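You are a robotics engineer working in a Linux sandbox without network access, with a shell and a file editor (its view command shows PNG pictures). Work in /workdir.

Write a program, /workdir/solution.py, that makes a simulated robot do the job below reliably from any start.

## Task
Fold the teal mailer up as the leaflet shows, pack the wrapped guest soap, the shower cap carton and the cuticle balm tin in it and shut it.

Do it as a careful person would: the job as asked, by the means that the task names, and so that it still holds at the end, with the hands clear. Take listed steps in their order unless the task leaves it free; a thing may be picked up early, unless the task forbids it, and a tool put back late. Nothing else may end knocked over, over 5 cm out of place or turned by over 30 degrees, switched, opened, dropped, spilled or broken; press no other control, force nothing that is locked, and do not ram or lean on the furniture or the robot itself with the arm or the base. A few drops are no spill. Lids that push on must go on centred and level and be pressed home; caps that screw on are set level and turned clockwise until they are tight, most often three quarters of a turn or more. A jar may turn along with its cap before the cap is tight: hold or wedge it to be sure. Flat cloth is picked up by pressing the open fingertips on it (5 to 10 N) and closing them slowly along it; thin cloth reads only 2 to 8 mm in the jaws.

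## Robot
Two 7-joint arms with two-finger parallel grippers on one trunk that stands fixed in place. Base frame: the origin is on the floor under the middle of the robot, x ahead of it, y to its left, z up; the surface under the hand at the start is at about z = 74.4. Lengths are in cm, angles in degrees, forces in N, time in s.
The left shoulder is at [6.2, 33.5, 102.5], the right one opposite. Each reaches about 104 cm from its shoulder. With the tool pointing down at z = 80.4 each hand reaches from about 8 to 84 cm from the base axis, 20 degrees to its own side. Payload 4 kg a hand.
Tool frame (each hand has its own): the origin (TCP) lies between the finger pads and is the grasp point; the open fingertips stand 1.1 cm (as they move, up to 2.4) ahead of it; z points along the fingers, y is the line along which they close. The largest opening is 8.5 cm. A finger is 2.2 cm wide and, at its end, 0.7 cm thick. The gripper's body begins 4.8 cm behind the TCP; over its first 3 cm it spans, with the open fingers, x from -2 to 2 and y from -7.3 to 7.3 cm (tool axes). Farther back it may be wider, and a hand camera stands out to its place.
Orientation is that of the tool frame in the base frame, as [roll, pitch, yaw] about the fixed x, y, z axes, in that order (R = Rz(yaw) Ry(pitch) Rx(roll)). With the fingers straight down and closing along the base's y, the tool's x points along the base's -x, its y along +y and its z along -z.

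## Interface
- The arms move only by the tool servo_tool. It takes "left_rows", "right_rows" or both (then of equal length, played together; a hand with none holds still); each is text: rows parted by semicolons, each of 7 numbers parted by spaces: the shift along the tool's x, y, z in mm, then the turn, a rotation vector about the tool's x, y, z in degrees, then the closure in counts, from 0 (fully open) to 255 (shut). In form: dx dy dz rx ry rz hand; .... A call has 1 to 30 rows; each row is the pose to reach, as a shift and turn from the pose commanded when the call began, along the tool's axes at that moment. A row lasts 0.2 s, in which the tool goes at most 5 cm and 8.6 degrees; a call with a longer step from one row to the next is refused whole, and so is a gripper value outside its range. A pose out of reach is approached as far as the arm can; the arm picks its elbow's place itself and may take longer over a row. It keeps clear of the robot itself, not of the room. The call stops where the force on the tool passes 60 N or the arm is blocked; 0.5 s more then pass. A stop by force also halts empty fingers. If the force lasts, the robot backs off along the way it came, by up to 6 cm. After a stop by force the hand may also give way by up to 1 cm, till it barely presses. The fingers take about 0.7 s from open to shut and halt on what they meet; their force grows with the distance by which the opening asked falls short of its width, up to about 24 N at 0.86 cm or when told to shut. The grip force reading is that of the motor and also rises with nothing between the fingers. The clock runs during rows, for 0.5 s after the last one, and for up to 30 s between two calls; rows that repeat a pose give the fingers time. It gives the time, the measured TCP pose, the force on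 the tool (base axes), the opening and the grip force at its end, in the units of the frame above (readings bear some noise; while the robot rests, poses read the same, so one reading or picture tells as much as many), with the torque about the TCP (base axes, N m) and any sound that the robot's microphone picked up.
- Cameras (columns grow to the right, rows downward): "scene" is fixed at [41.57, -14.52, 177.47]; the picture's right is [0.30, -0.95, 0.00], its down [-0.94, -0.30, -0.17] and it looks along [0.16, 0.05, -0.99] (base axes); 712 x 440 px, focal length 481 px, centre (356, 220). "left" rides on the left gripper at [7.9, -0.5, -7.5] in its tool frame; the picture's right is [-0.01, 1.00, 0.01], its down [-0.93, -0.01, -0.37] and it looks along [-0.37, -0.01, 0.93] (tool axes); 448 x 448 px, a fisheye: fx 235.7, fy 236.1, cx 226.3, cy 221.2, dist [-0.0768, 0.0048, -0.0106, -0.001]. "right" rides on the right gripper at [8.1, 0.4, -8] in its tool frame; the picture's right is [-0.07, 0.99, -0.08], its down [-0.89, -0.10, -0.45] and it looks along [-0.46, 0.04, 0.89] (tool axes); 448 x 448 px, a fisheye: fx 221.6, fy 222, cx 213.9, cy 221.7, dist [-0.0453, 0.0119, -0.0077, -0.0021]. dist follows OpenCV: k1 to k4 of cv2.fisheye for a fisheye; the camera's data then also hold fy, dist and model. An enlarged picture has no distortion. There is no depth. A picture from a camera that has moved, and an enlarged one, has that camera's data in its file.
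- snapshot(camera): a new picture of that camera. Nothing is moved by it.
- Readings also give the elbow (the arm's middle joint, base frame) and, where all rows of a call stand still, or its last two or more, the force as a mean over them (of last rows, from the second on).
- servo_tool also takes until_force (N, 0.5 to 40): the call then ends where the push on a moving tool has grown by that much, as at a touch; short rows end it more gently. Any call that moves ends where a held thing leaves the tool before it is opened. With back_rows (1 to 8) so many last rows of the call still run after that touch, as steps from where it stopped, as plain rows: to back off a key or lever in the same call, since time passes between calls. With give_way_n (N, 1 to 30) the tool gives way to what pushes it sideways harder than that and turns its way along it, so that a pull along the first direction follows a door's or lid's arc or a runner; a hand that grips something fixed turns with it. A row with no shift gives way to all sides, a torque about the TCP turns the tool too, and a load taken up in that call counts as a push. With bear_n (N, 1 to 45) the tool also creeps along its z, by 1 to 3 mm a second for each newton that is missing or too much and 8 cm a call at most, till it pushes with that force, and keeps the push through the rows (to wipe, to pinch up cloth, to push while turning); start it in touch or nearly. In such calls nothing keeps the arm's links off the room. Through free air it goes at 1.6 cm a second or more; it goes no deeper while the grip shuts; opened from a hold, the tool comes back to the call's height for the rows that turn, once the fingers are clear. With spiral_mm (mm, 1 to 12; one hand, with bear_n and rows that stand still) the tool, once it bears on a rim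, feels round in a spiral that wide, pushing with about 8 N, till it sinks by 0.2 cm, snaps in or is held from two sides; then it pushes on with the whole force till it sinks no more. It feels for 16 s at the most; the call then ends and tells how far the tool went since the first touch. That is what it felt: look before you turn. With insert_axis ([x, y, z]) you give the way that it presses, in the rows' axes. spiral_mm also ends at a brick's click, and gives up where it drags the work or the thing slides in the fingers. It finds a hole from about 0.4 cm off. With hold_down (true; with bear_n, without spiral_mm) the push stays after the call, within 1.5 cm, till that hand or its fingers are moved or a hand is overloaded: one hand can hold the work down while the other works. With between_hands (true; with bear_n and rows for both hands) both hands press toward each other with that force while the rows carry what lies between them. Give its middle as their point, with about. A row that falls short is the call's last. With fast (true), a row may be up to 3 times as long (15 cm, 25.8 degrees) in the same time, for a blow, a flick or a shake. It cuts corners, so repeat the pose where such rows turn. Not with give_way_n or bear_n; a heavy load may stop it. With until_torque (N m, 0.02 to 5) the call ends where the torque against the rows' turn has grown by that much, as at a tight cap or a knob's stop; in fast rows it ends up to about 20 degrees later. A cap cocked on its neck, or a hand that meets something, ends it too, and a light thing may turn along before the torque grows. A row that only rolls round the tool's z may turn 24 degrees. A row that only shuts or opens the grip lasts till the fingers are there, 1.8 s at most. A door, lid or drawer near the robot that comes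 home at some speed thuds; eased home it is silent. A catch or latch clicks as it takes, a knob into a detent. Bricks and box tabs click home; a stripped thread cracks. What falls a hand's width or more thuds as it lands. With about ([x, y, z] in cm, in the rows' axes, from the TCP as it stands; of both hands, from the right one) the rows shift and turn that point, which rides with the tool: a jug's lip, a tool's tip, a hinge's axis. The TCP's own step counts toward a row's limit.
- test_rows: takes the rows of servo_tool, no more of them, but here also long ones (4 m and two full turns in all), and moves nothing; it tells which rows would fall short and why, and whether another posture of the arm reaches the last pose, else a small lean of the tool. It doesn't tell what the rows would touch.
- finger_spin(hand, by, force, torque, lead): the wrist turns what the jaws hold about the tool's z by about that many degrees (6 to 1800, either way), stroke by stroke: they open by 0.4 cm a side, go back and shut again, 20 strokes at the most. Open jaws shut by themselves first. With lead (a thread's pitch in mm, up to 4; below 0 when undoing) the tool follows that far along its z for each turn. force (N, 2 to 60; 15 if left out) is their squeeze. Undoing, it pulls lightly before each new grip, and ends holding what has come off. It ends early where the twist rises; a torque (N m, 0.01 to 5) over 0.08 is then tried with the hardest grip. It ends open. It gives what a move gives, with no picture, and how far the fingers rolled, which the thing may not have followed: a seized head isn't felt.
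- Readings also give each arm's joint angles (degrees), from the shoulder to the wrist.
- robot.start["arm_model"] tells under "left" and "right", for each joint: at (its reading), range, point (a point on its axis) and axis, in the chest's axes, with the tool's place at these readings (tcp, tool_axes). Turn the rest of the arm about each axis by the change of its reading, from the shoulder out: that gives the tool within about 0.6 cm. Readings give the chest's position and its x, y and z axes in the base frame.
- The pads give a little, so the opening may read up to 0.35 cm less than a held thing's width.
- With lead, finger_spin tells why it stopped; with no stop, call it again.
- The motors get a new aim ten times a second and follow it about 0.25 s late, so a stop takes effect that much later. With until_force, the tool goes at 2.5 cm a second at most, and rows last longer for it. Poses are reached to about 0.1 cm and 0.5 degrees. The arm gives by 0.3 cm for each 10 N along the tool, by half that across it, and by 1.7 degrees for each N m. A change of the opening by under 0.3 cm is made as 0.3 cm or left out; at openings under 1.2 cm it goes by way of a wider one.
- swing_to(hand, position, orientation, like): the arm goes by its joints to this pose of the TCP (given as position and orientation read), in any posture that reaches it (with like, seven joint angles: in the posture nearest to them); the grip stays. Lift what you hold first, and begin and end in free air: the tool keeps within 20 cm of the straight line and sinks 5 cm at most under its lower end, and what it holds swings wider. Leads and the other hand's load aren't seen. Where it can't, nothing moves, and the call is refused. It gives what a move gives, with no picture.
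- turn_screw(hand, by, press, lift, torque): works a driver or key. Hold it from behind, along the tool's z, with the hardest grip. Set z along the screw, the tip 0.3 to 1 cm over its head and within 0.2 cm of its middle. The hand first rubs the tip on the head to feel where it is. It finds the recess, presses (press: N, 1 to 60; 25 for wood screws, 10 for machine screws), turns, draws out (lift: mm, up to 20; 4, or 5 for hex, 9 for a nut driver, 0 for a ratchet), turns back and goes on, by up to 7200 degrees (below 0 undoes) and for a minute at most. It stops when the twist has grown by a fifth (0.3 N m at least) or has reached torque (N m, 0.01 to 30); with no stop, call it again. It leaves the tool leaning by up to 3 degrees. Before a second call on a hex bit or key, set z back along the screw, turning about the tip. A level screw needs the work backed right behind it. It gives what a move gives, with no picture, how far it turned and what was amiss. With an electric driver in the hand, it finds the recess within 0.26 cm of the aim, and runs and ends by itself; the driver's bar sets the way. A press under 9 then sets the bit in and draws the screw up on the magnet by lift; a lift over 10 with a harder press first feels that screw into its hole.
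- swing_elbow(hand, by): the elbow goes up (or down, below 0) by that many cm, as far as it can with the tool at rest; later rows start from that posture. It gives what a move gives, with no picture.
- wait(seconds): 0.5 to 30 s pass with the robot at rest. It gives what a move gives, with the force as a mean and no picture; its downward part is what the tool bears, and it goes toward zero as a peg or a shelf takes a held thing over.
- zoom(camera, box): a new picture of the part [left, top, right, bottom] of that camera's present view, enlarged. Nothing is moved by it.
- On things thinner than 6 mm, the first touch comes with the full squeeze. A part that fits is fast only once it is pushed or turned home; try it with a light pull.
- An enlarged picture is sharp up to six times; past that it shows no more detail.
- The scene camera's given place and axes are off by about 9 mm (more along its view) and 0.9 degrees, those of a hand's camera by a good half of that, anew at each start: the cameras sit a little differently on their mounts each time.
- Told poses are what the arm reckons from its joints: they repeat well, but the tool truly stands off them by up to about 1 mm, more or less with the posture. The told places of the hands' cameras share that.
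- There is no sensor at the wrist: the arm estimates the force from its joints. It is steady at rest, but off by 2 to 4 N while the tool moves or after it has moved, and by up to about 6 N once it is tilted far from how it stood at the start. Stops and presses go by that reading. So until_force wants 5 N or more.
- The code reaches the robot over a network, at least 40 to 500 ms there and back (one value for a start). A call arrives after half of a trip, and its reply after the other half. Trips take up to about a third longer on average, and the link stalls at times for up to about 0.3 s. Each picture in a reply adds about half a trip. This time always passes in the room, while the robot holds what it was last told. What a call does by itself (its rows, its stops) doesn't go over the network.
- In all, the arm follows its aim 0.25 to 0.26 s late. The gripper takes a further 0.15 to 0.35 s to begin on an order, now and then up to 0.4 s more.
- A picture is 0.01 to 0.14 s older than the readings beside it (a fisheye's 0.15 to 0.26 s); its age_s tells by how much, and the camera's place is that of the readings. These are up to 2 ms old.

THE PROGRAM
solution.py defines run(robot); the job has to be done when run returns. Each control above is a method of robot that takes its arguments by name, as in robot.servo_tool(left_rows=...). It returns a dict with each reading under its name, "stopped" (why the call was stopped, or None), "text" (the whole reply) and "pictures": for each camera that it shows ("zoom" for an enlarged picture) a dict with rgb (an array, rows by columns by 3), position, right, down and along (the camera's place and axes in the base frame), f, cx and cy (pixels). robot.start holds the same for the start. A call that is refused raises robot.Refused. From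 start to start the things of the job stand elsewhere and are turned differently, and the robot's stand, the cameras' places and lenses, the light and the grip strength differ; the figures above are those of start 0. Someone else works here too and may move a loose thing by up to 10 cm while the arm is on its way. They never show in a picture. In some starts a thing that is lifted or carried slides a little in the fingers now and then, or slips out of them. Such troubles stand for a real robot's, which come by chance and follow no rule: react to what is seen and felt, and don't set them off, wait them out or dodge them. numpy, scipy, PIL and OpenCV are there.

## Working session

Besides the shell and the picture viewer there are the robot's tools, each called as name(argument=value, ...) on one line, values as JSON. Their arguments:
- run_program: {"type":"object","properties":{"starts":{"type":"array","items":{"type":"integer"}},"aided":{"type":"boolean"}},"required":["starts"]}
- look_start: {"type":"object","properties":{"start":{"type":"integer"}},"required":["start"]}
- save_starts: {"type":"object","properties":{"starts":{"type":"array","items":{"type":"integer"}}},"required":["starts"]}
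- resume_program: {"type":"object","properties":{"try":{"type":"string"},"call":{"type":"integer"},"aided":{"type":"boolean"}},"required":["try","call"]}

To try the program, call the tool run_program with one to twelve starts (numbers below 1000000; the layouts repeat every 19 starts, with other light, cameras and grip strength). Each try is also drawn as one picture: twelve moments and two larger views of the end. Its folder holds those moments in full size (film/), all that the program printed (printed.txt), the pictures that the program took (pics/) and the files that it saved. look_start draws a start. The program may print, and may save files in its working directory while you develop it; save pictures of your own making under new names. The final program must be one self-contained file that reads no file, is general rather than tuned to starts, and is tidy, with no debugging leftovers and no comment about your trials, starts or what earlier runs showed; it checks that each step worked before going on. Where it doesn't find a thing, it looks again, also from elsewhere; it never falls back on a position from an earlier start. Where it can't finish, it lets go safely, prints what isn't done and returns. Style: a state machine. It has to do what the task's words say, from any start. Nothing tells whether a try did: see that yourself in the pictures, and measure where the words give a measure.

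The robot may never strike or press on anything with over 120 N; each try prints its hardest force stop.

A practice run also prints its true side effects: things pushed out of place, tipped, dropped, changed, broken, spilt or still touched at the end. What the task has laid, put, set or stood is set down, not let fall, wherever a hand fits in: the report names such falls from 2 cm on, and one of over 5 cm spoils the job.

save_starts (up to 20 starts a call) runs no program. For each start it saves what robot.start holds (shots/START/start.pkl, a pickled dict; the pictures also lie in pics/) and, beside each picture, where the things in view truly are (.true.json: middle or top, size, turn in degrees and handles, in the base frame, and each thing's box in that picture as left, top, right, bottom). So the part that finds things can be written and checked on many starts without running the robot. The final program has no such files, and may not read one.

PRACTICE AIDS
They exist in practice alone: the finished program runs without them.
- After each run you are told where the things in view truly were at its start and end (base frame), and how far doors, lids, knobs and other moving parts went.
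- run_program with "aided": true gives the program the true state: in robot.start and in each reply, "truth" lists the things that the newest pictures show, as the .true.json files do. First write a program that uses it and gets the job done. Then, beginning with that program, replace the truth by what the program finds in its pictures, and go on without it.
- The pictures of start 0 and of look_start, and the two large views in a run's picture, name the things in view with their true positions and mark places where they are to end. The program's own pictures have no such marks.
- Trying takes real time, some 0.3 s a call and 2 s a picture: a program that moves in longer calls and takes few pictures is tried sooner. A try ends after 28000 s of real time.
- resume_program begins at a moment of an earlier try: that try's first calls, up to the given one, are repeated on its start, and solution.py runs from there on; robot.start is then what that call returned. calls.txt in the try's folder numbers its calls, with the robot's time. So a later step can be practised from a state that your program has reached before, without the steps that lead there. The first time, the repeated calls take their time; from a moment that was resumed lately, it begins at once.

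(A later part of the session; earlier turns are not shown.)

View /workdir/dev/v.png

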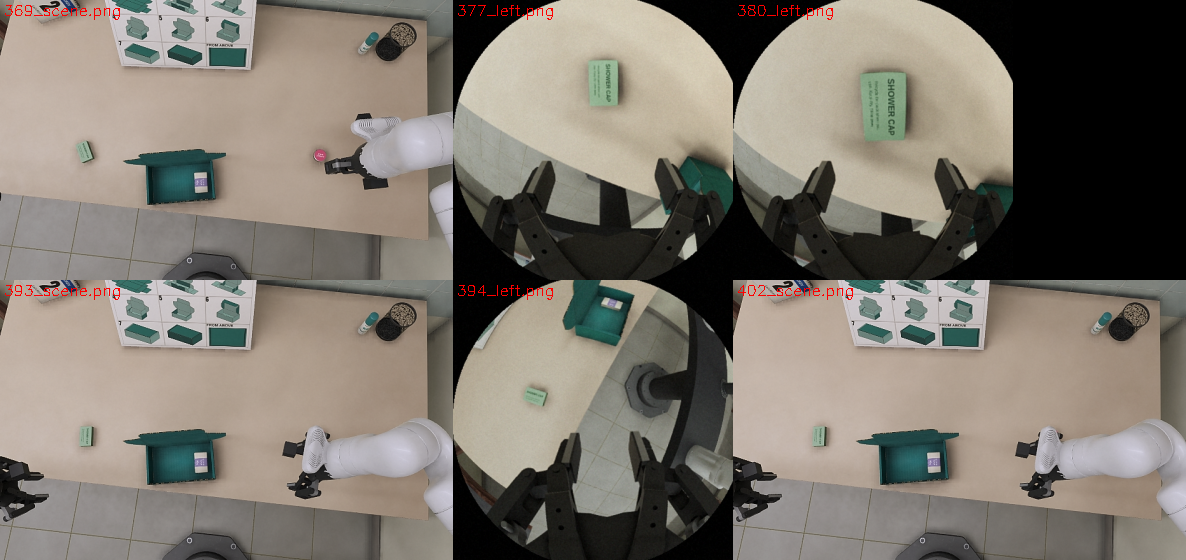

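run_program(starts=[96,97,98,99,100,101,102,103,104,105])

```text
start 96: the program ran to its end; ended at 914 s after 491 calls; force stops 0; side effects: none; picture: runs/063_start96/film.png
truly, at the start (base frame, cm): teal mailer middle [52.4, -5.7, 73.8], turned 156.0 degrees; wrapped guest soap middle [32.3, -37.4, 74.6], turned -119.0 degrees; teal mailer inside top [52.3, -6.0, 73.9], turned 156.0 degrees; shower cap carton middle [67.2, 17.6, 74.5], turned 81.0 degrees; cuticle balm tin middle [52.2, -43.2, 74.6], turned -55.0 degrees; teal mailer tuck flap middle [42.3, -28.5, 73.8], turned to -0.0 degrees (shut 90.0, open 0.0); teal mailer lid middle [45.6, -21.1, 73.8], turned to -0.0 degrees (shut 90.0, open 0.0); teal mailer left lid wing middle [55.5, -25.7, 73.8], turned to 0.0 degrees (shut 90.0, open 0.0); teal mailer right front ear middle [45.0, 6.7, 73.8], turned to -0.0 degrees (shut 90.0, open 0.0); teal mailer right outer wall middle [41.0, -0.6, 73.8], turned to -0.0 degrees (shut 90.0, open 0.0); teal mailer right wall top middle [38.2, 0.7, 73.8], turned to -0.0 degrees (shut 90.0, open 0.0); teal mailer back wall middle [49.0, -13.4, 73.8], turned to -0.0 degrees (shut 90.0, open 0.0); teal mailer right lid wing middle [35.5, -16.8, 73.8], turned to 0.0 degrees (shut 90.0, open 0.0); teal mailer right inner wall middle [35.3, 1.9, 73.8], turned to -0.0 degrees (shut 90.0, open 0.0); teal mailer front wall middle [55.9, 2.1, 73.8], turned to 0.0 degrees (shut 90.0, open 0.0); teal mailer left back ear middle [59.8, -18.1, 73.8], turned to 0.0 degrees (shut 90.0, open 0.0)
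truly, at the end (base frame, cm): teal mailer inside top [58.0, 0.0, 73.9], turned -89.0 degrees; teal mailer left wall top middle [57.4, 9.3, 79.6], turned to 87.9 degrees (shut 90.0, open 0.0); teal mailer right wall top middle [57.7, -9.4, 79.6], turned to 87.5 degrees (shut 90.0, open 0.0); teal mailer left lid wing middle [57.3, 8.8, 77.4], turned to 88.2 degrees (shut 90.0, open 0.0); teal mailer left outer wall middle [57.4, 9.6, 76.7], turned to 89.6 degrees (shut 90.0, open 0.0); teal mailer right lid wing middle [57.5, -8.9, 77.4], turned to 88.2 degrees (shut 90.0, open 0.0); teal mailer right outer wall middle [57.7, -9.6, 76.7], turned to 89.6 degrees (shut 90.0, open 0.0); teal mailer left inner wall middle [57.5, 9.1, 76.8], turned to 92.1 degrees (shut 90.0, open 0.0); teal mailer right inner wall middle [57.7, -9.2, 76.8], turned to 92.5 degrees (shut 90.0, open 0.0); teal mailer lid middle [57.6, 0.0, 79.5], turned to 89.4 degrees (shut 90.0, open 0.0); teal mailer tuck flap middle [52.1, -0.1, 76.9], turned to 90.2 degrees (shut 90.0, open 0.0); teal mailer front wall middle [51.9, -0.1, 76.7], turned to 89.1 degrees (shut 90.0, open 0.0); teal mailer back wall middle [63.1, 0.0, 76.7], turned to 91.3 degrees (shut 90.0, open 0.0); leaflet middle [88.4, -23.6, 87.0], turned -104.0 degrees
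truly, parts that move: teal mailer tuck flap turns from 90 (shut) to 0 (open) degrees: -0 at the start, -0.1 to 112 on the way, 90.2 at the end; teal mailer lid turns from 90 (shut) to 0 (open) degrees: -0 at the start, -4.1 to 89.4 on the way, 89.4 at the end; teal mailer left lid wing turns from 90 (shut) to 0 (open) degrees: 0 at the start, -0.1 to 97.8 on the way, 88.2 at the end; teal mailer right front ear turns from 90 (shut) to 0 (open) degrees: -0 at the start, -0.1 to 172 on the way, 89.5 at the end; teal mailer right outer wall turns from 90 (shut) to 0 (open) degrees: -0 at the start, -0.5 to 90.4 on the way, 89.6 at the end; teal mailer right wall top turns from 90 (shut) to 0 (open) degrees: -0 at the start, -0 to 103.5 on the way, 87.5 at the end; teal mailer back wall turns from 90 (shut) to 0 (open) degrees: -0 at the start, -0 to 91.3 on the way, 91.3 at the end; teal mailer right lid wing turns from 90 (shut) to 0 (open) degrees: 0 at the start, -6.4 to 97.3 on the way, 88.2 at the end
The mailer is folded, packed and shut.

start 97: the program ran to its end; ended at 1886 s after 1206 calls; force stops 0; side effects: none; picture: runs/063_start97/film.png
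truly, at the start (base frame, cm): teal mailer middle [68.5, -1.9, 73.1], turned 133.0 degrees; wrapped guest soap middle [53.3, -34.7, 73.8], turned 179.0 degrees; teal mailer inside top [68.2, -2.2, 73.2], turned 133.0 degrees; shower cap carton middle [60.3, 30.6, 73.8], turned 62.0 degrees; cuticle balm tin middle [80.7, -24.3, 73.8], turned 155.0 degrees; teal mailer right inner wall middle [55.8, 11.8, 73.1], turned to 0.0 degrees (shut 90.0, open 0.0); teal mailer right wall top middle [57.9, 9.6, 73.1], turned to 0.0 degrees (shut 90.0, open 0.0); teal mailer tuck flap middle [50.1, -18.9, 73.1], turned to -0.0 degrees (shut 90.0, open 0.0); teal mailer right outer wall middle [60.0, 7.3, 73.1], turned to -0.0 degrees (shut 90.0, open 0.0); teal mailer right front ear middle [66.6, 12.4, 73.1], turned to -0.0 degrees (shut 90.0, open 0.0); teal mailer lid middle [56.1, -13.4, 73.1], turned to -0.0 degrees (shut 90.0, open 0.0); teal mailer right back ear middle [54.4, 1.1, 73.1], turned to 0.0 degrees (shut 90.0, open 0.0); teal mailer left lid wing middle [63.4, -21.5, 73.1], turned to 0.0 degrees (shut 90.0, open 0.0); teal mailer right lid wing middle [48.5, -5.5, 73.1], turned to 0.0 degrees (shut 90.0, open 0.0); teal mailer back wall middle [62.2, -7.7, 73.1], turned to -0.0 degrees (shut 90.0, open 0.0); teal mailer left back ear middle [70.4, -16.3, 73.1], turned to 0.0 degrees (shut 90.0, open 0.0)
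truly, at the end (base frame, cm): teal mailer left wall top middle [57.6, 9.3, 78.9], turned to 88.0 degrees (shut 90.0, open 0.0); teal mailer right wall top middle [57.7, -9.5, 78.9], turned to 88.0 degrees (shut 90.0, open 0.0); teal mailer left lid wing middle [57.4, 8.7, 76.7], turned to 88.3 degrees (shut 90.0, open 0.0); teal mailer right lid wing middle [57.5, -8.9, 76.7], turned to 88.4 degrees (shut 90.0, open 0.0); teal mailer left outer wall middle [57.6, 9.5, 76.0], turned to 89.6 degrees (shut 90.0, open 0.0); teal mailer right outer wall middle [57.7, -9.7, 76.0], turned to 89.6 degrees (shut 90.0, open 0.0); teal mailer left inner wall middle [57.6, 9.0, 76.1], turned to 91.9 degrees (shut 90.0, open 0.0); teal mailer right inner wall middle [57.7, -9.2, 76.1], turned to 91.8 degrees (shut 90.0, open 0.0); teal mailer lid middle [57.6, -0.1, 78.8], turned to 89.5 degrees (shut 90.0, open 0.0); teal mailer tuck flap middle [52.2, -0.1, 76.1], turned to 90.1 degrees (shut 90.0, open 0.0); teal mailer front wall middle [52.0, -0.1, 76.0], turned to 89.1 degrees (shut 90.0, open 0.0); teal mailer back wall middle [63.2, -0.1, 76.0], turned to 91.3 degrees (shut 90.0, open 0.0)
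truly, parts that move: teal mailer right inner wall turns from 90 (shut) to 0 (open) degrees: 0 at the start, 0 to 101.9 on the way, 91.8 at the end; teal mailer right wall top turns from 90 (shut) to 0 (open) degrees: 0 at the start, -0.1 to 103.5 on the way, 88 at the end; teal mailer tuck flap turns from 90 (shut) to 0 (open) degrees: -0 at the start, -0.1 to 112.2 on the way, 90.1 at the end; teal mailer right outer wall turns from 90 (shut) to 0 (open) degrees: -0 at the start, -0.5 to 90.4 on the way, 89.6 at the end; teal mailer right front ear turns from 90 (shut) to 0 (open) degrees: -0 at the start, -0 to 172 on the way, 89.5 at the end; teal mailer lid turns from 90 (shut) to 0 (open) degrees: -0 at the start, -3.9 to 89.5 on the way, 89.5 at the end; teal mailer right back ear turns from 90 (shut) to 0 (open) degrees: 0 at the start, 0 to 172 on the way, 89.5 at the end; teal mailer left lid wing turns from 90 (shut) to 0 (open) degrees: 0 at the start, 0 to 98.1 on the way, 88.3 at the end
make_room: the hand has come away empty
make_room: the hand has come away empty
make_room: the hand has come away empty
pack_item: what the hand held has slipped out
pack_item: what the hand held has slipped out
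pack_item: the hand has come away empty
pack_item: the hand has come away empty
pack_item: the hand has come away empty
pack_item: the hand has come away empty
pack_item: the hand has come away empty
pack_item: the hand has come away empty
pack_item: the hand has come away empty
The mailer is folded, packed and shut.

start 98: the program ran to its end; ended at 869 s after 422 calls; force stops 0; side effects: none; picture: runs/063_start98/film.png
truly, at the start (base frame, cm): teal mailer middle [48.8, -3.0, 75.0], turned -126.0 degrees; wrapped guest soap middle [53.7, -35.9, 75.7], turned 97.0 degrees; teal mailer inside top [49.1, -3.2, 75.1], turned -126.0 degrees; shower cap carton middle [58.2, 28.8, 75.7], turned -92.0 degrees; cuticle balm tin middle [63.2, -33.4, 75.7], turned -25.0 degrees; teal mailer left front ear middle [49.0, 11.5, 75.0], turned to -0.0 degrees (shut 90.0, open 0.0); teal mailer front wall middle [41.9, 2.0, 75.0], turned to 0.0 degrees (shut 90.0, open 0.0); teal mailer left outer wall middle [56.1, 7.1, 75.0], turned to -0.0 degrees (shut 90.0, open 0.0); teal mailer left wall top middle [58.0, 9.6, 75.0], turned to 0.0 degrees (shut 90.0, open 0.0); teal mailer left inner wall middle [59.8, 12.1, 75.0], turned to 0.0 degrees (shut 90.0, open 0.0); teal mailer right back ear middle [48.5, -17.4, 75.0], turned to 0.0 degrees (shut 90.0, open 0.0); teal mailer right lid wing middle [56.1, -21.9, 75.0], turned to 0.0 degrees (shut 90.0, open 0.0); teal mailer right inner wall middle [37.7, -18.1, 75.0], turned to 0.0 degrees (shut 90.0, open 0.0); teal mailer right wall top middle [39.5, -15.6, 75.0], turned to 0.0 degrees (shut 90.0, open 0.0); teal mailer right outer wall middle [41.4, -13.1, 75.0], turned to -0.0 degrees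 (shut 90.0, open 0.0); teal mailer left back ear middle [62.5, 1.6, 75.0], turned to 0.0 degrees (shut 90.0, open 0.0)
truly, at the end (base frame, cm): teal mailer right wall top middle [57.6, -9.5, 80.8], turned to 87.8 degrees (shut 90.0, open 0.0); teal mailer left wall top middle [57.6, 9.3, 80.8], turned to 87.9 degrees (shut 90.0, open 0.0); teal mailer right outer wall middle [57.6, -9.7, 77.9], turned to 89.6 degrees (shut 90.0, open 0.0); teal mailer right lid wing middle [57.5, -8.9, 78.4], turned to 88.2 degrees (shut 90.0, open 0.0); teal mailer left outer wall middle [57.6, 9.5, 77.9], turned to 89.6 degrees (shut 90.0, open 0.0); teal mailer right inner wall middle [57.6, -9.2, 77.9], turned to 92.2 degrees (shut 90.0, open 0.0); teal mailer left lid wing middle [57.5, 8.7, 78.4], turned to 88.3 degrees (shut 90.0, open 0.0); teal mailer left inner wall middle [57.6, 9.0, 77.9], turned to 92.0 degrees (shut 90.0, open 0.0); teal mailer lid middle [57.6, -0.1, 80.6], turned to 90.3 degrees (shut 90.0, open 0.0); teal mailer front wall middle [52.0, -0.1, 77.8], turned to 89.1 degrees (shut 90.0, open 0.0); teal mailer tuck flap middle [52.2, -0.1, 77.9], turned to 89.3 degrees (shut 90.0, open 0.0); teal mailer back wall middle [63.1, -0.1, 77.9], turned to 91.3 degrees (shut 90.0, open 0.0)
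truly, parts that move: teal mailer left front ear turns from 90 (shut) to 0 (open) degrees: -0 at the start, -0 to 172 on the way, 89.5 at the end; teal mailer front wall turns from 90 (shut) to 0 (open) degrees: 0 at the start, -50 to 135.7 on the way, 89.1 at the end; teal mailer left outer wall turns from 90 (shut) to 0 (open) degrees: -0 at the start, -0.6 to 90.1 on the way, 89.6 at the end; teal mailer left wall top turns from 90 (shut) to 0 (open) degrees: 0 at the start, 0 to 102 on the way, 87.9 at the end; teal mailer left inner wall turns from 90 (shut) to 0 (open) degrees: 0 at the start, 0 to 107.3 on the way, 92 at the end; teal mailer right back ear turns from 90 (shut) to 0 (open) degrees: 0 at the start, 0 to 172 on the way, 89.5 at the end; teal mailer right lid wing turns from 90 (shut) to 0 (open) degrees: 0 at the start, -7.9 to 98.7 on the way, 88.2 at the end; teal mailer right inner wall turns from 90 (shut) to 0 (open) degrees: 0 at the start, 0 to 102.2 on the way, 92.2 at the end
The mailer is folded, packed and shut.

start 99: the program ran to its end; ended at 890 s after 414 calls; force stops 0; side effects: none; picture: runs/063_start99/film.png
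truly, at the start (base frame, cm): teal mailer middle [58.2, 1.6, 73.2], turned -34.0 degrees; wrapped guest soap middle [56.1, 39.6, 73.9], turned 126.0 degrees; teal mailer inside top [58.5, 1.9, 73.3], turned -34.0 degrees; shower cap carton middle [60.8, -29.9, 74.0], turned -18.0 degrees; cuticle balm tin middle [53.5, -23.3, 74.0], turned 1.0 degrees; teal mailer left back ear middle [53.1, 15.1, 73.2], turned to 0.0 degrees (shut 90.0, open 0.0); teal mailer left lid wing middle [58.6, 21.9, 73.2], turned to 0.0 degrees (shut 90.0, open 0.0); teal mailer left inner wall middle [42.7, 12.0, 73.2], turned to 0.0 degrees (shut 90.0, open 0.0); teal mailer left wall top middle [45.2, 10.3, 73.2], turned to 0.0 degrees (shut 90.0, open 0.0); teal mailer left outer wall middle [47.8, 8.6, 73.2], turned to -0.0 degrees (shut 90.0, open 0.0); teal mailer lid middle [67.6, 15.7, 73.2], turned to -0.0 degrees (shut 90.0, open 0.0); teal mailer back wall middle [63.0, 8.7, 73.2], turned to -0.0 degrees (shut 90.0, open 0.0); teal mailer right front ear middle [63.4, -11.9, 73.2], turned to -0.0 degrees (shut 90.0, open 0.0); teal mailer front wall middle [53.5, -5.4, 73.2], turned to 0.0 degrees (shut 90.0, open 0.0); teal mailer left front ear middle [43.8, 1.2, 73.2], turned to -0.0 degrees (shut 90.0, open 0.0); teal mailer tuck flap middle [72.1, 22.4, 73.2], turned to -0.0 degrees (shut 90.0, open 0.0)
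truly, at the end (base frame, cm): teal mailer right wall top middle [57.7, -9.5, 79.1], turned to 88.0 degrees (shut 90.0, open 0.0); teal mailer left wall top middle [57.5, 9.3, 79.1], turned to 87.8 degrees (shut 90.0, open 0.0); teal mailer right lid wing middle [57.6, -8.9, 76.9], turned to 88.6 degrees (shut 90.0, open 0.0); teal mailer right outer wall middle [57.7, -9.7, 76.2], turned to 89.5 degrees (shut 90.0, open 0.0); teal mailer left lid wing middle [57.3, 8.7, 76.9], turned to 88.3 degrees (shut 90.0, open 0.0); teal mailer left outer wall middle [57.4, 9.5, 76.2], turned to 89.6 degrees (shut 90.0, open 0.0); teal mailer left inner wall middle [57.5, 9.0, 76.2], turned to 92.1 degrees (shut 90.0, open 0.0); teal mailer lid middle [57.6, -0.1, 79.0], turned to 88.8 degrees (shut 90.0, open 0.0); teal mailer tuck flap middle [52.1, -0.2, 76.4], turned to 90.8 degrees (shut 90.0, open 0.0); teal mailer front wall middle [52.0, -0.2, 76.1], turned to 89.1 degrees (shut 90.0, open 0.0); teal mailer back wall middle [63.1, 0.0, 76.1], turned to 91.3 degrees (shut 90.0, open 0.0)
truly, parts that move: teal mailer left back ear turns from 90 (shut) to 0 (open) degrees: 0 at the start, 0 to 172 on the way, 89.5 at the end; teal mailer left lid wing turns from 90 (shut) to 0 (open) degrees: 0 at the start, -0.4 to 97.6 on the way, 88.3 at the end; teal mailer left inner wall turns from 90 (shut) to 0 (open) degrees: 0 at the start, 0 to 106.6 on the way, 92.1 at the end; teal mailer left wall top turns from 90 (shut) to 0 (open) degrees: 0 at the start, 0 to 101.8 on the way, 87.8 at the end; teal mailer left outer wall turns from 90 (shut) to 0 (open) degrees: -0 at the start, -0.5 to 90.4 on the way, 89.6 at the end; teal mailer lid turns from 90 (shut) to 0 (open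) degrees: -0 at the start, -4.3 to 88.8 on the way, 88.8 at the end; teal mailer back wall turns from 90 (shut) to 0 (open) degrees: -0 at the start, -0 to 91.3 on the way, 91.3 at the end; teal mailer right front ear turns from 90 (shut) to 0 (open) degrees: -0 at the start, -0 to 172 on the way, 89.5 at the end
The mailer is folded, packed and shut.

start 100: the program ran to its end; ended at 1010 s after 546 calls; force stops 0; side effects: none; picture: runs/063_start100/film.png
truly, at the start (base frame, cm): teal mailer middle [61.3, -22.9, 75.1], turned -35.0 degrees; wrapped guest soap middle [53.7, -47.9, 75.8], turned -69.0 degrees; teal mailer inside top [61.5, -22.6, 75.2], turned -35.0 degrees; shower cap carton middle [60.9, 14.2, 75.8], turned 152.0 degrees; cuticle balm tin middle [70.8, -43.8, 75.9], turned -10.0 degrees; teal mailer left inner wall middle [45.9, -12.3, 75.1], turned to 0.0 degrees (shut 90.0, open 0.0); teal mailer left wall top middle [48.4, -14.1, 75.1], turned to 0.0 degrees (shut 90.0, open 0.0); teal mailer left outer wall middle [51.0, -15.8, 75.1], turned to -0.0 degrees (shut 90.0, open 0.0); teal mailer left back ear middle [56.3, -9.4, 75.1], turned to 0.0 degrees (shut 90.0, open 0.0); teal mailer left front ear middle [46.8, -23.1, 75.1], turned to -0.0 degrees (shut 90.0, open 0.0); teal mailer left lid wing middle [62.0, -2.7, 75.1], turned to 0.0 degrees (shut 90.0, open 0.0); teal mailer right front ear middle [66.3, -36.5, 75.1], turned to -0.0 degrees (shut 90.0, open 0.0); teal mailer front wall middle [56.5, -29.9, 75.1], turned to 0.0 degrees (shut 90.0, open 0.0); teal mailer back wall middle [66.1, -15.9, 75.1], turned to -0.0 degrees (shut 90.0, open 0.0); teal mailer lid middle [70.9, -9.0, 75.1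], turned to -0.0 degrees (shut 90.0, open 0.0)
truly, at the end (base frame, cm): teal mailer right wall top middle [57.6, -9.4, 80.9], turned to 87.7 degrees (shut 90.0, open 0.0); teal mailer left wall top middle [57.9, 9.3, 80.9], turned to 88.2 degrees (shut 90.0, open 0.0); teal mailer right outer wall middle [57.6, -9.7, 78.0], turned to 89.6 degrees (shut 90.0, open 0.0); teal mailer right lid wing middle [57.5, -8.9, 78.6], turned to 88.4 degrees (shut 90.0, open 0.0); teal mailer right inner wall middle [57.6, -9.2, 78.1], turned to 92.1 degrees (shut 90.0, open 0.0); teal mailer left outer wall middle [57.9, 9.5, 78.0], turned to 89.6 degrees (shut 90.0, open 0.0); teal mailer left inner wall middle [57.9, 9.0, 78.0], turned to 91.7 degrees (shut 90.0, open 0.0); teal mailer lid middle [57.8, -0.1, 80.7], turned to 90.1 degrees (shut 90.0, open 0.0); teal mailer tuck flap middle [52.3, 0.0, 78.0], turned to 89.5 degrees (shut 90.0, open 0.0); teal mailer front wall middle [52.1, 0.0, 77.9], turned to 89.1 degrees (shut 90.0, open 0.0); teal mailer back wall middle [63.3, -0.2, 78.0], turned to 91.3 degrees (shut 90.0, open 0.0)
truly, parts that move: teal mailer left inner wall turns from 90 (shut) to 0 (open) degrees: 0 at the start, -0.1 to 102.8 on the way, 91.7 at the end; teal mailer left wall top turns from 90 (shut) to 0 (open) degrees: 0 at the start, 0 to 101.5 on the way, 88.2 at the end; teal mailer left outer wall turns from 90 (shut) to 0 (open) degrees: -0 at the start, -0.5 to 89.8 on the way, 89.6 at the end; teal mailer left back ear turns from 90 (shut) to 0 (open) degrees: 0 at the start, 0 to 172 on the way, 89.5 at the end; teal mailer left front ear turns from 90 (shut) to 0 (open) degrees: -0 at the start, -0 to 172 on the way, 89.5 at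 the end; teal mailer left lid wing turns from 90 (shut) to 0 (open) degrees: 0 at the start, -7.9 to 98.5 on the way, 88.2 at the end; teal mailer right front ear turns from 90 (shut) to 0 (open) degrees: -0 at the start, -0 to 168 on the way, 89.5 at the end; teal mailer front wall turns from 90 (shut) to 0 (open) degrees: 0 at the start, -48.9 to 135.7 on the way, 89.1 at the end
The mailer is folded, packed and shut.

start 101: the program ran to its end; ended at 773 s after 432 calls; force stops 0; side effects: none; picture: runs/063_start101/film.png
truly, at the start (base frame, cm): teal mailer middle [56.0, -7.1, 73.6], turned -78.0 degrees; wrapped guest soap middle [54.3, 27.2, 74.3], turned -136.0 degrees; teal mailer inside top [56.4, -7.0, 73.7], turned -78.0 degrees; shower cap carton middle [45.9, -25.2, 74.4], turned 34.0 degrees; cuticle balm tin middle [66.9, -30.1, 74.3], turned 128.0 degrees; teal mailer left inner wall middle [52.1, 11.2, 73.6], turned to 0.0 degrees (shut 90.0, open 0.0); teal mailer left wall top middle [52.7, 8.2, 73.6], turned to 0.0 degrees (shut 90.0, open 0.0); teal mailer left outer wall middle [53.4, 5.1, 73.6], turned to -0.0 degrees (shut 90.0, open 0.0); teal mailer left back ear middle [61.7, 6.2, 73.6], turned to 0.0 degrees (shut 90.0, open 0.0); teal mailer left front ear middle [45.4, 2.7, 73.6], turned to -0.0 degrees (shut 90.0, open 0.0); teal mailer left lid wing middle [70.4, 7.2, 73.6], turned to 0.0 degrees (shut 90.0, open 0.0); teal mailer right front ear middle [50.4, -20.4, 73.6], turned to -0.0 degrees (shut 90.0, open 0.0); teal mailer back wall middle [64.3, -5.3, 73.6], turned to -0.0 degrees (shut 90.0, open 0.0); teal mailer front wall middle [47.7, -8.9, 73.6], turned to 0.0 degrees (shut 90.0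, open 0.0); teal mailer right wall top middle [59.3, -22.4, 73.6], turned to 0.0 degrees (shut 90.0, open 0.0); teal mailer right outer wall middle [58.7, -19.3, 73.6], turned to -0.0 degrees (shut 90.0, open 0.0)
truly, at the end (base frame, cm): teal mailer right wall top middle [57.5, -9.6, 79.4], turned to 87.1 degrees (shut 90.0, open 0.0); teal mailer left wall top middle [57.6, 9.2, 79.4], turned to 88.1 degrees (shut 90.0, open 0.0); teal mailer right lid wing middle [57.4, -9.0, 77.2], turned to 88.9 degrees (shut 90.0, open 0.0); teal mailer right outer wall middle [57.5, -9.8, 76.5], turned to 89.5 degrees (shut 90.0, open 0.0); teal mailer left lid wing middle [57.4, 8.6, 77.2], turned to 88.5 degrees (shut 90.0, open 0.0); teal mailer right inner wall middle [57.5, -9.3, 76.6], turned to 92.2 degrees (shut 90.0, open 0.0); teal mailer left outer wall middle [57.6, 9.4, 76.5], turned to 89.6 degrees (shut 90.0, open 0.0); teal mailer left inner wall middle [57.6, 8.9, 76.6], turned to 91.7 degrees (shut 90.0, open 0.0); teal mailer lid middle [57.5, -0.2, 79.4], turned to 89.5 degrees (shut 90.0, open 0.0); teal mailer tuck flap middle [52.1, -0.2, 76.7], turned to 90.1 degrees (shut 90.0, open 0.0); teal mailer front wall middle [51.9, -0.2, 76.5], turned to 89.2 degrees (shut 90.0, open 0.0); teal mailer back wall middle [63.1, -0.2, 76.5], turned to 91.2 degrees (shut 90.0, open 0.0)
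truly, parts that move: teal mailer left inner wall turns from 90 (shut) to 0 (open) degrees: 0 at the start, 0 to 103.2 on the way, 91.7 at the end; teal mailer left wall top turns from 90 (shut) to 0 (open) degrees: 0 at the start, -0.1 to 101.2 on the way, 88.1 at the end; teal mailer left outer wall turns from 90 (shut) to 0 (open) degrees: -0 at the start, -0.6 to 90 on the way, 89.6 at the end; teal mailer left back ear turns from 90 (shut) to 0 (open) degrees: 0 at the start, 0 to 172 on the way, 89.5 at the end; teal mailer left front ear turns from 90 (shut) to 0 (open) degrees: -0 at the start, -0 to 172 on the way, 89.5 at the end; teal mailer left lid wing turns from 90 (shut) to 0 (open) degrees: 0 at the start, -7.7 to 97.9 on the way, 88.5 at the end; teal mailer right front ear turns from 90 (shut) to 0 (open) degrees: -0 at the start, -0 to 172 on the way, 89.5 at the end; teal mailer back wall turns from 90 (shut) to 0 (open) degrees: -0 at the start, -0.1 to 91.3 on the way, 91.2 at the end
The mailer is folded, packed and shut.

start 102: the program ran to its end; ended at 830 s after 405 calls; force stops 0; side effects: none; picture: runs/063_start102/film.png
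truly, at the start (base frame, cm): teal mailer middle [56.6, -16.2, 74.1], turned -91.0 degrees; wrapped guest soap middle [75.6, -42.4, 74.8], turned -45.0 degrees; teal mailer inside top [57.0, -16.3, 74.2], turned -91.0 degrees; shower cap carton middle [46.5, -42.2, 74.8], turned 121.0 degrees; cuticle balm tin middle [61.9, 12.1, 74.8], turned 59.0 degrees; teal mailer left front ear middle [48.4, -4.3, 74.1], turned to -0.0 degrees (shut 90.0, open 0.0); teal mailer front wall middle [48.1, -16.1, 74.1], turned to 0.0 degrees (shut 90.0, open 0.0); teal mailer left wall top middle [56.8, -0.6, 74.1], turned to 0.0 degrees (shut 90.0, open 0.0); teal mailer left outer wall middle [56.8, -3.7, 74.1], turned to -0.0 degrees (shut 90.0, open 0.0); teal mailer left inner wall middle [56.9, 2.5, 74.1], turned to 0.0 degrees (shut 90.0, open 0.0); teal mailer right inner wall middle [56.3, -35.0, 74.1], turned to 0.0 degrees (shut 90.0, open 0.0); teal mailer right wall top middle [56.3, -31.9, 74.1], turned to 0.0 degrees (shut 90.0, open 0.0); teal mailer right outer wall middle [56.4, -28.7, 74.1], turned to 0.0 degrees (shut 90.0, open 0.0); teal mailer right front ear middle [48.0, -27.9, 74.1], turned to -0.0 degrees (shut 90.0, open 0.0); teal mailer left back ear middle [65.1, -4.6, 74.1], turned to 0.0 degrees (shut 90.0, open 0.0); teal mailer right back ear middle [64.7, -28.2, 74.1], turned to 0.0 degrees (shut 90.0, open 0.0)
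truly, at the end (base frame, cm): teal mailer right wall top middle [57.4, -9.5, 79.9], turned to 88.3 degrees (shut 90.0, open 0.0); teal mailer left wall top middle [57.3, 9.3, 79.9], turned to 88.4 degrees (shut 90.0, open 0.0); teal mailer right lid wing middle [57.3, -8.9, 77.7], turned to 88.4 degrees (shut 90.0, open 0.0); teal mailer right outer wall middle [57.4, -9.7, 77.0], turned to 89.6 degrees (shut 90.0, open 0.0); teal mailer left lid wing middle [57.1, 8.7, 77.7], turned to 88.4 degrees (shut 90.0, open 0.0); teal mailer left outer wall middle [57.3, 9.5, 77.0], turned to 89.6 degrees (shut 90.0, open 0.0); teal mailer right inner wall middle [57.4, -9.2, 77.1], turned to 91.5 degrees (shut 90.0, open 0.0); teal mailer left inner wall middle [57.3, 9.0, 77.1], turned to 91.3 degrees (shut 90.0, open 0.0); teal mailer lid middle [57.3, -0.1, 79.9], turned to 89.1 degrees (shut 90.0, open 0.0); teal mailer tuck flap middle [51.9, -0.1, 77.2], turned to 90.5 degrees (shut 90.0, open 0.0); teal mailer front wall middle [51.7, -0.1, 77.0], turned to 89.1 degrees (shut 90.0, open 0.0); teal mailer back wall middle [62.9, 0.0, 77.0], turned to 91.3 degrees (shut 90.0, open 0.0)
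truly, parts that move: teal mailer left front ear turns from 90 (shut) to 0 (open) degrees: -0 at the start, -0 to 168.8 on the way, 89.5 at the end; teal mailer front wall turns from 90 (shut) to 0 (open) degrees: 0 at the start, -49.4 to 136.8 on the way, 89.1 at the end; teal mailer left wall top turns from 90 (shut) to 0 (open) degrees: 0 at the start, 0 to 103.1 on the way, 88.4 at the end; teal mailer left outer wall turns from 90 (shut) to 0 (open) degrees: -0 at the start, -0.6 to 90.4 on the way, 89.6 at the end; teal mailer left inner wall turns from 90 (shut) to 0 (open) degrees: 0 at the start, 0 to 103.1 on the way, 91.3 at the end; teal mailer right inner wall turns from 90 (shut) to 0 (open) degrees: 0 at the start, 0 to 106.8 on the way, 91.5 at the end; teal mailer right wall top turns from 90 (shut) to 0 (open) degrees: 0 at the start, 0 to 101.5 on the way, 88.3 at the end; teal mailer right outer wall turns from 90 (shut) to 0 (open) degrees: 0 at the start, -0.4 to 90.3 on the way, 89.6 at the end
The mailer is folded, packed and shut.

start 103: the program ran to its end; ended at 978 s after 449 calls; force stops 0; side effects: none; picture: runs/063_start103/film.png
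truly, at the start (base frame, cm): teal mailer middle [37.1, -28.1, 74.2], turned -84.0 degrees; wrapped guest soap middle [39.7, -50.3, 75.1], turned 2.0 degrees; teal mailer inside top [37.5, -28.1, 74.3], turned -84.0 degrees; shower cap carton middle [53.0, -44.3, 74.9], turned -80.0 degrees; cuticle balm tin middle [44.0, -3.6, 74.9], turned 104.0 degrees; teal mailer right inner wall middle [39.0, -46.7, 74.2], turned to -0.0 degrees (shut 90.0, open 0.0); teal mailer right wall top middle [38.7, -43.7, 74.2], turned to -0.0 degrees (shut 90.0, open 0.0); teal mailer right outer wall middle [38.4, -40.6, 74.2], turned to -0.0 degrees (shut 90.0, open 0.0); teal mailer left inner wall middle [35.2, -9.5, 74.2], turned to 0.0 degrees (shut 90.0, open 0.0); teal mailer right back ear middle [46.6, -39.0, 74.2], turned to 0.0 degrees (shut 90.0, open 0.0); teal mailer left wall top middle [35.5, -12.6, 74.2], turned to 0.0 degrees (shut 90.0, open 0.0); teal mailer right front ear middle [30.0, -40.7, 74.2], turned to -0.0 degrees (shut 90.0, open 0.0); teal mailer left outer wall middle [35.8, -15.7, 74.2], turned to -0.0 degrees (shut 90.0, open 0.0); teal mailer left back ear middle [44.2, -15.5, 74.2], turned to 0.0 degrees (shut 90.0, open 0.0); teal mailer right lid wing middle [55.2, -37.3, 74.2], turned to 0.0 degrees (shut 90.0, open 0.0); teal mailer left front ear middle [27.6, -17.2, 74.2], turned to -0.0 degrees (shut 90.0, open 0.0)
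truly, at the end (base frame, cm): teal mailer left wall top middle [57.3, 9.4, 80.0], turned to 87.8 degrees (shut 90.0, open 0.0); teal mailer right wall top middle [57.5, -9.3, 80.0], turned to 88.4 degrees (shut 90.0, open 0.0); teal mailer left lid wing middle [57.2, 8.8, 77.7], turned to 88.3 degrees (shut 90.0, open 0.0); teal mailer left outer wall middle [57.3, 9.6, 77.1], turned to 89.6 degrees (shut 90.0, open 0.0); teal mailer right lid wing middle [57.3, -8.8, 77.7], turned to 88.3 degrees (shut 90.0, open 0.0); teal mailer right outer wall middle [57.5, -9.6, 77.1], turned to 89.6 degrees (shut 90.0, open 0.0); teal mailer left inner wall middle [57.3, 9.1, 77.2], turned to 92.1 degrees (shut 90.0, open 0.0); leaflet middle [78.1, -36.5, 87.4], turned -111.0 degrees; teal mailer lid middle [57.4, 0.0, 79.9], turned to 89.5 degrees (shut 90.0, open 0.0); teal mailer tuck flap middle [51.9, 0.0, 77.2], turned to 90.1 degrees (shut 90.0, open 0.0); teal mailer front wall middle [51.7, 0.0, 77.1], turned to 89.1 degrees (shut 90.0, open 0.0); teal mailer back wall middle [62.9, 0.1, 77.1], turned to 91.3 degrees (shut 90.0, open 0.0)
truly, parts that move: teal mailer right inner wall turns from 90 (shut) to 0 (open) degrees: -0 at the start, -0 to 106.8 on the way, 91.5 at the end; teal mailer right wall top turns from 90 (shut) to 0 (open) degrees: -0 at the start, -0.1 to 103.3 on the way, 88.4 at the end; teal mailer right outer wall turns from 90 (shut) to 0 (open) degrees: -0 at the start, -0.7 to 90.4 on the way, 89.6 at the end; teal mailer left inner wall turns from 90 (shut) to 0 (open) degrees: 0 at the start, 0 to 106.8 on the way, 92.1 at the end; teal mailer right back ear turns from 90 (shut) to 0 (open) degrees: 0 at the start, 0 to 172 on the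 way, 89.5 at the end; teal mailer left wall top turns from 90 (shut) to 0 (open) degrees: 0 at the start, 0 to 99.8 on the way, 87.8 at the end; teal mailer right front ear turns from 90 (shut) to 0 (open) degrees: -0 at the start, -0 to 172 on the way, 89.5 at the end; teal mailer left outer wall turns from 90 (shut) to 0 (open) degrees: -0 at the start, -0.9 to 89.8 on the way, 89.6 at the end
The mailer is folded, packed and shut.

start 104: the program ran to its end; ended at 785 s after 445 calls; force stops 0; side effects: none; picture: runs/063_start104/film.png
truly, at the start (base frame, cm): teal mailer middle [61.8, 7.1, 73.6], turned 66.0 degrees; wrapped guest soap middle [48.1, 44.5, 74.4], turned 78.0 degrees; teal mailer inside top [61.5, 7.3, 73.7], turned 66.0 degrees; shower cap carton middle [68.3, -17.2, 74.4], turned -52.0 degrees; cuticle balm tin middle [48.5, -18.8, 74.4], turned 29.0 degrees; teal mailer left inner wall middle [54.3, -10.0, 73.6], turned to 0.0 degrees (shut 90.0, open 0.0); teal mailer left wall top middle [55.5, -7.2, 73.6], turned to 0.0 degrees (shut 90.0, open 0.0); teal mailer tuck flap middle [39.0, 17.2, 73.6], turned to -0.0 degrees (shut 90.0, open 0.0); teal mailer lid middle [46.4, 13.9, 73.6], turned to -0.0 degrees (shut 90.0, open 0.0); teal mailer left outer wall middle [56.8, -4.3, 73.6], turned to -0.0 degrees (shut 90.0, open 0.0); teal mailer right lid wing middle [50.6, 24.0, 73.6], turned to 0.0 degrees (shut 90.0, open 0.0); teal mailer left front ear middle [64.7, -7.0, 73.6], turned to -0.0 degrees (shut 90.0, open 0.0); teal mailer left back ear middle [49.5, -0.3, 73.6], turned to 0.0 degrees (shut 90.0, open 0.0); teal mailer back wall middle [54.1, 10.6, 73.6], turned to -0.0 degrees (shut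 90.0, open 0.0); teal mailer left lid wing middle [41.8, 4.0, 73.6], turned to 0.0 degrees (shut 90.0, open 0.0); teal mailer right back ear middle [59.0, 21.3, 73.6], turned to 0.0 degrees (shut 90.0, open 0.0)
truly, at the end (base frame, cm): teal mailer right wall top middle [57.4, -9.4, 79.5], turned to 87.9 degrees (shut 90.0, open 0.0); teal mailer left wall top middle [57.5, 9.4, 79.5], turned to 87.9 degrees (shut 90.0, open 0.0); teal mailer right outer wall middle [57.4, -9.6, 76.6], turned to 89.6 degrees (shut 90.0, open 0.0); teal mailer right lid wing middle [57.3, -8.8, 77.1], turned to 88.1 degrees (shut 90.0, open 0.0); teal mailer right inner wall middle [57.4, -9.1, 76.6], turned to 92.2 degrees (shut 90.0, open 0.0); teal mailer left outer wall middle [57.5, 9.6, 76.6], turned to 89.6 degrees (shut 90.0, open 0.0); teal mailer left inner wall middle [57.5, 9.1, 76.6], turned to 92.1 degrees (shut 90.0, open 0.0); teal mailer lid middle [57.4, 0.0, 79.2], turned to 90.9 degrees (shut 90.0, open 0.0); teal mailer front wall middle [51.8, 0.0, 76.5], turned to 89.1 degrees (shut 90.0, open 0.0); teal mailer tuck flap middle [52.0, 0.0, 76.4], turned to 88.7 degrees (shut 90.0, open 0.0); teal mailer back wall middle [63.0, 0.0, 76.5], turned to 91.3 degrees (shut 90.0, open 0.0)
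truly, parts that move: teal mailer left inner wall turns from 90 (shut) to 0 (open) degrees: 0 at the start, 0 to 106.9 on the way, 92.1 at the end; teal mailer left wall top turns from 90 (shut) to 0 (open) degrees: 0 at the start, 0 to 103.4 on the way, 87.9 at the end; teal mailer tuck flap turns from 90 (shut) to 0 (open) degrees: -0 at the start, -0.6 to 114.2 on the way, 88.7 at the end; teal mailer lid turns from 90 (shut) to 0 (open) degrees: -0 at the start, -3.9 to 90.9 on the way, 90.9 at the end; teal mailer left outer wall turns from 90 (shut) to 0 (open) degrees: -0 at the start, -0.8 to 90.4 on the way, 89.6 at the end; teal mailer right lid wing turns from 90 (shut) to 0 (open) degrees: 0 at the start, -7 to 97.6 on the way, 88.1 at the end; teal mailer left front ear turns from 90 (shut) to 0 (open) degrees: -0 at the start, -0 to 171.2 on the way, 89.5 at the end; teal mailer left back ear turns from 90 (shut) to 0 (open) degrees: 0 at the start, -0.1 to 172 on the way, 89.5 at the end
The mailer is folded, packed and shut.

start 105: the program ran to its end; ended at 842 s after 444 calls; force stops 0; side effects: none; picture: runs/063_start105/film.png
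truly, at the start (base frame, cm): teal mailer middle [53.0, -24.0, 74.2], turned -118.0 degrees; wrapped guest soap middle [53.0, -57.9, 74.9], turned -144.0 degrees; teal mailer inside top [53.4, -24.2, 74.3], turned -118.0 degrees; shower cap carton middle [67.5, -48.5, 74.9], turned -130.0 degrees; cuticle balm tin middle [62.0, 13.7, 74.9], turned 164.0 degrees; teal mailer right inner wall middle [44.2, -40.5, 74.2], turned to 0.0 degrees (shut 90.0, open 0.0); teal mailer right wall top middle [45.7, -37.8, 74.2], turned to 0.0 degrees (shut 90.0, open 0.0); teal mailer left front ear middle [51.3, -9.7, 74.2], turned to -0.0 degrees (shut 90.0, open 0.0); teal mailer right outer wall middle [47.1, -35.0, 74.2], turned to 0.0 degrees (shut 90.0, open 0.0); teal mailer front wall middle [45.6, -20.0, 74.2], turned to 0.0 degrees (shut 90.0, open 0.0); teal mailer right back ear middle [54.8, -38.4, 74.2], turned to 0.0 degrees (shut 90.0, open 0.0); teal mailer right front ear middle [40.1, -30.5, 74.2], turned to -0.0 degrees (shut 90.0, open 0.0); teal mailer right lid wing middle [62.9, -41.7, 74.2], turned to 0.0 degrees (shut 90.0, open 0.0); teal mailer left outer wall middle [58.9, -13.0, 74.2], turned to -0.0 degrees (shut 90.0, open 0.0); teal mailer left wall top middle [60.4, -10.2, 74.2], turned to 0.0 degrees (shut 90.0, open 0.0); teal mailer left inner wall middle [61.9, -7.5, 74.2], turned to 0.0 degrees (shut 90.0, open 0.0)
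truly, at the end (base frame, cm): teal mailer right wall top middle [57.5, -9.5, 80.0], turned to 86.3 degrees (shut 90.0, open 0.0); teal mailer left wall top middle [57.4, 9.3, 80.0], turned to 88.1 degrees (shut 90.0, open 0.0); teal mailer right outer wall middle [57.5, -9.7, 77.1], turned to 89.5 degrees (shut 90.0, open 0.0); teal mailer right lid wing middle [57.4, -8.9, 77.7], turned to 88.9 degrees (shut 90.0, open 0.0); teal mailer left outer wall middle [57.4, 9.5, 77.1], turned to 89.5 degrees (shut 90.0, open 0.0); teal mailer left lid wing middle [57.3, 8.7, 77.7], turned to 88.6 degrees (shut 90.0, open 0.0); teal mailer right inner wall middle [57.5, -9.2, 77.2], turned to 93.0 degrees (shut 90.0, open 0.0); teal mailer left inner wall middle [57.4, 9.0, 77.1], turned to 91.6 degrees (shut 90.0, open 0.0); teal mailer lid middle [57.5, -0.1, 79.9], turned to 89.9 degrees (shut 90.0, open 0.0); teal mailer tuck flap middle [52.0, -0.1, 77.1], turned to 89.7 degrees (shut 90.0, open 0.0); teal mailer front wall middle [51.8, -0.1, 77.0], turned to 89.1 degrees (shut 90.0, open 0.0); teal mailer back wall middle [63.0, -0.1, 77.1], turned to 91.3 degrees (shut 90.0, open 0.0)
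truly, parts that move: teal mailer right inner wall turns from 90 (shut) to 0 (open) degrees: 0 at the start, 0 to 120.3 on the way, 93 at the end; teal mailer right wall top turns from 90 (shut) to 0 (open) degrees: 0 at the start, 0 to 87.7 on the way, 86.3 at the end; teal mailer left front ear turns from 90 (shut) to 0 (open) degrees: -0 at the start, -0 to 172 on the way, 89.5 at the end; teal mailer right outer wall turns from 90 (shut) to 0 (open) degrees: 0 at the start, -0.5 to 90.2 on the way, 89.5 at the end; teal mailer front wall turns from 90 (shut) to 0 (open) degrees: 0 at the start, -49.4 to 131.3 on the way, 89.1 at the end; teal mailer right back ear turns from 90 (shut) to 0 (open) degrees: 0 at the start, 0 to 172 on the way, 89.5 at the end; teal mailer right front ear turns from 90 (shut) to 0 (open) degrees: -0 at the start, -0 to 172 on the way, 89.5 at the end; teal mailer right lid wing turns from 90 (shut) to 0 (open) degrees: 0 at the start, -0.2 to 95.4 on the way, 88.9 at the end
pack_item: what the hand held has slipped out
The mailer is folded, packed and shut.
```

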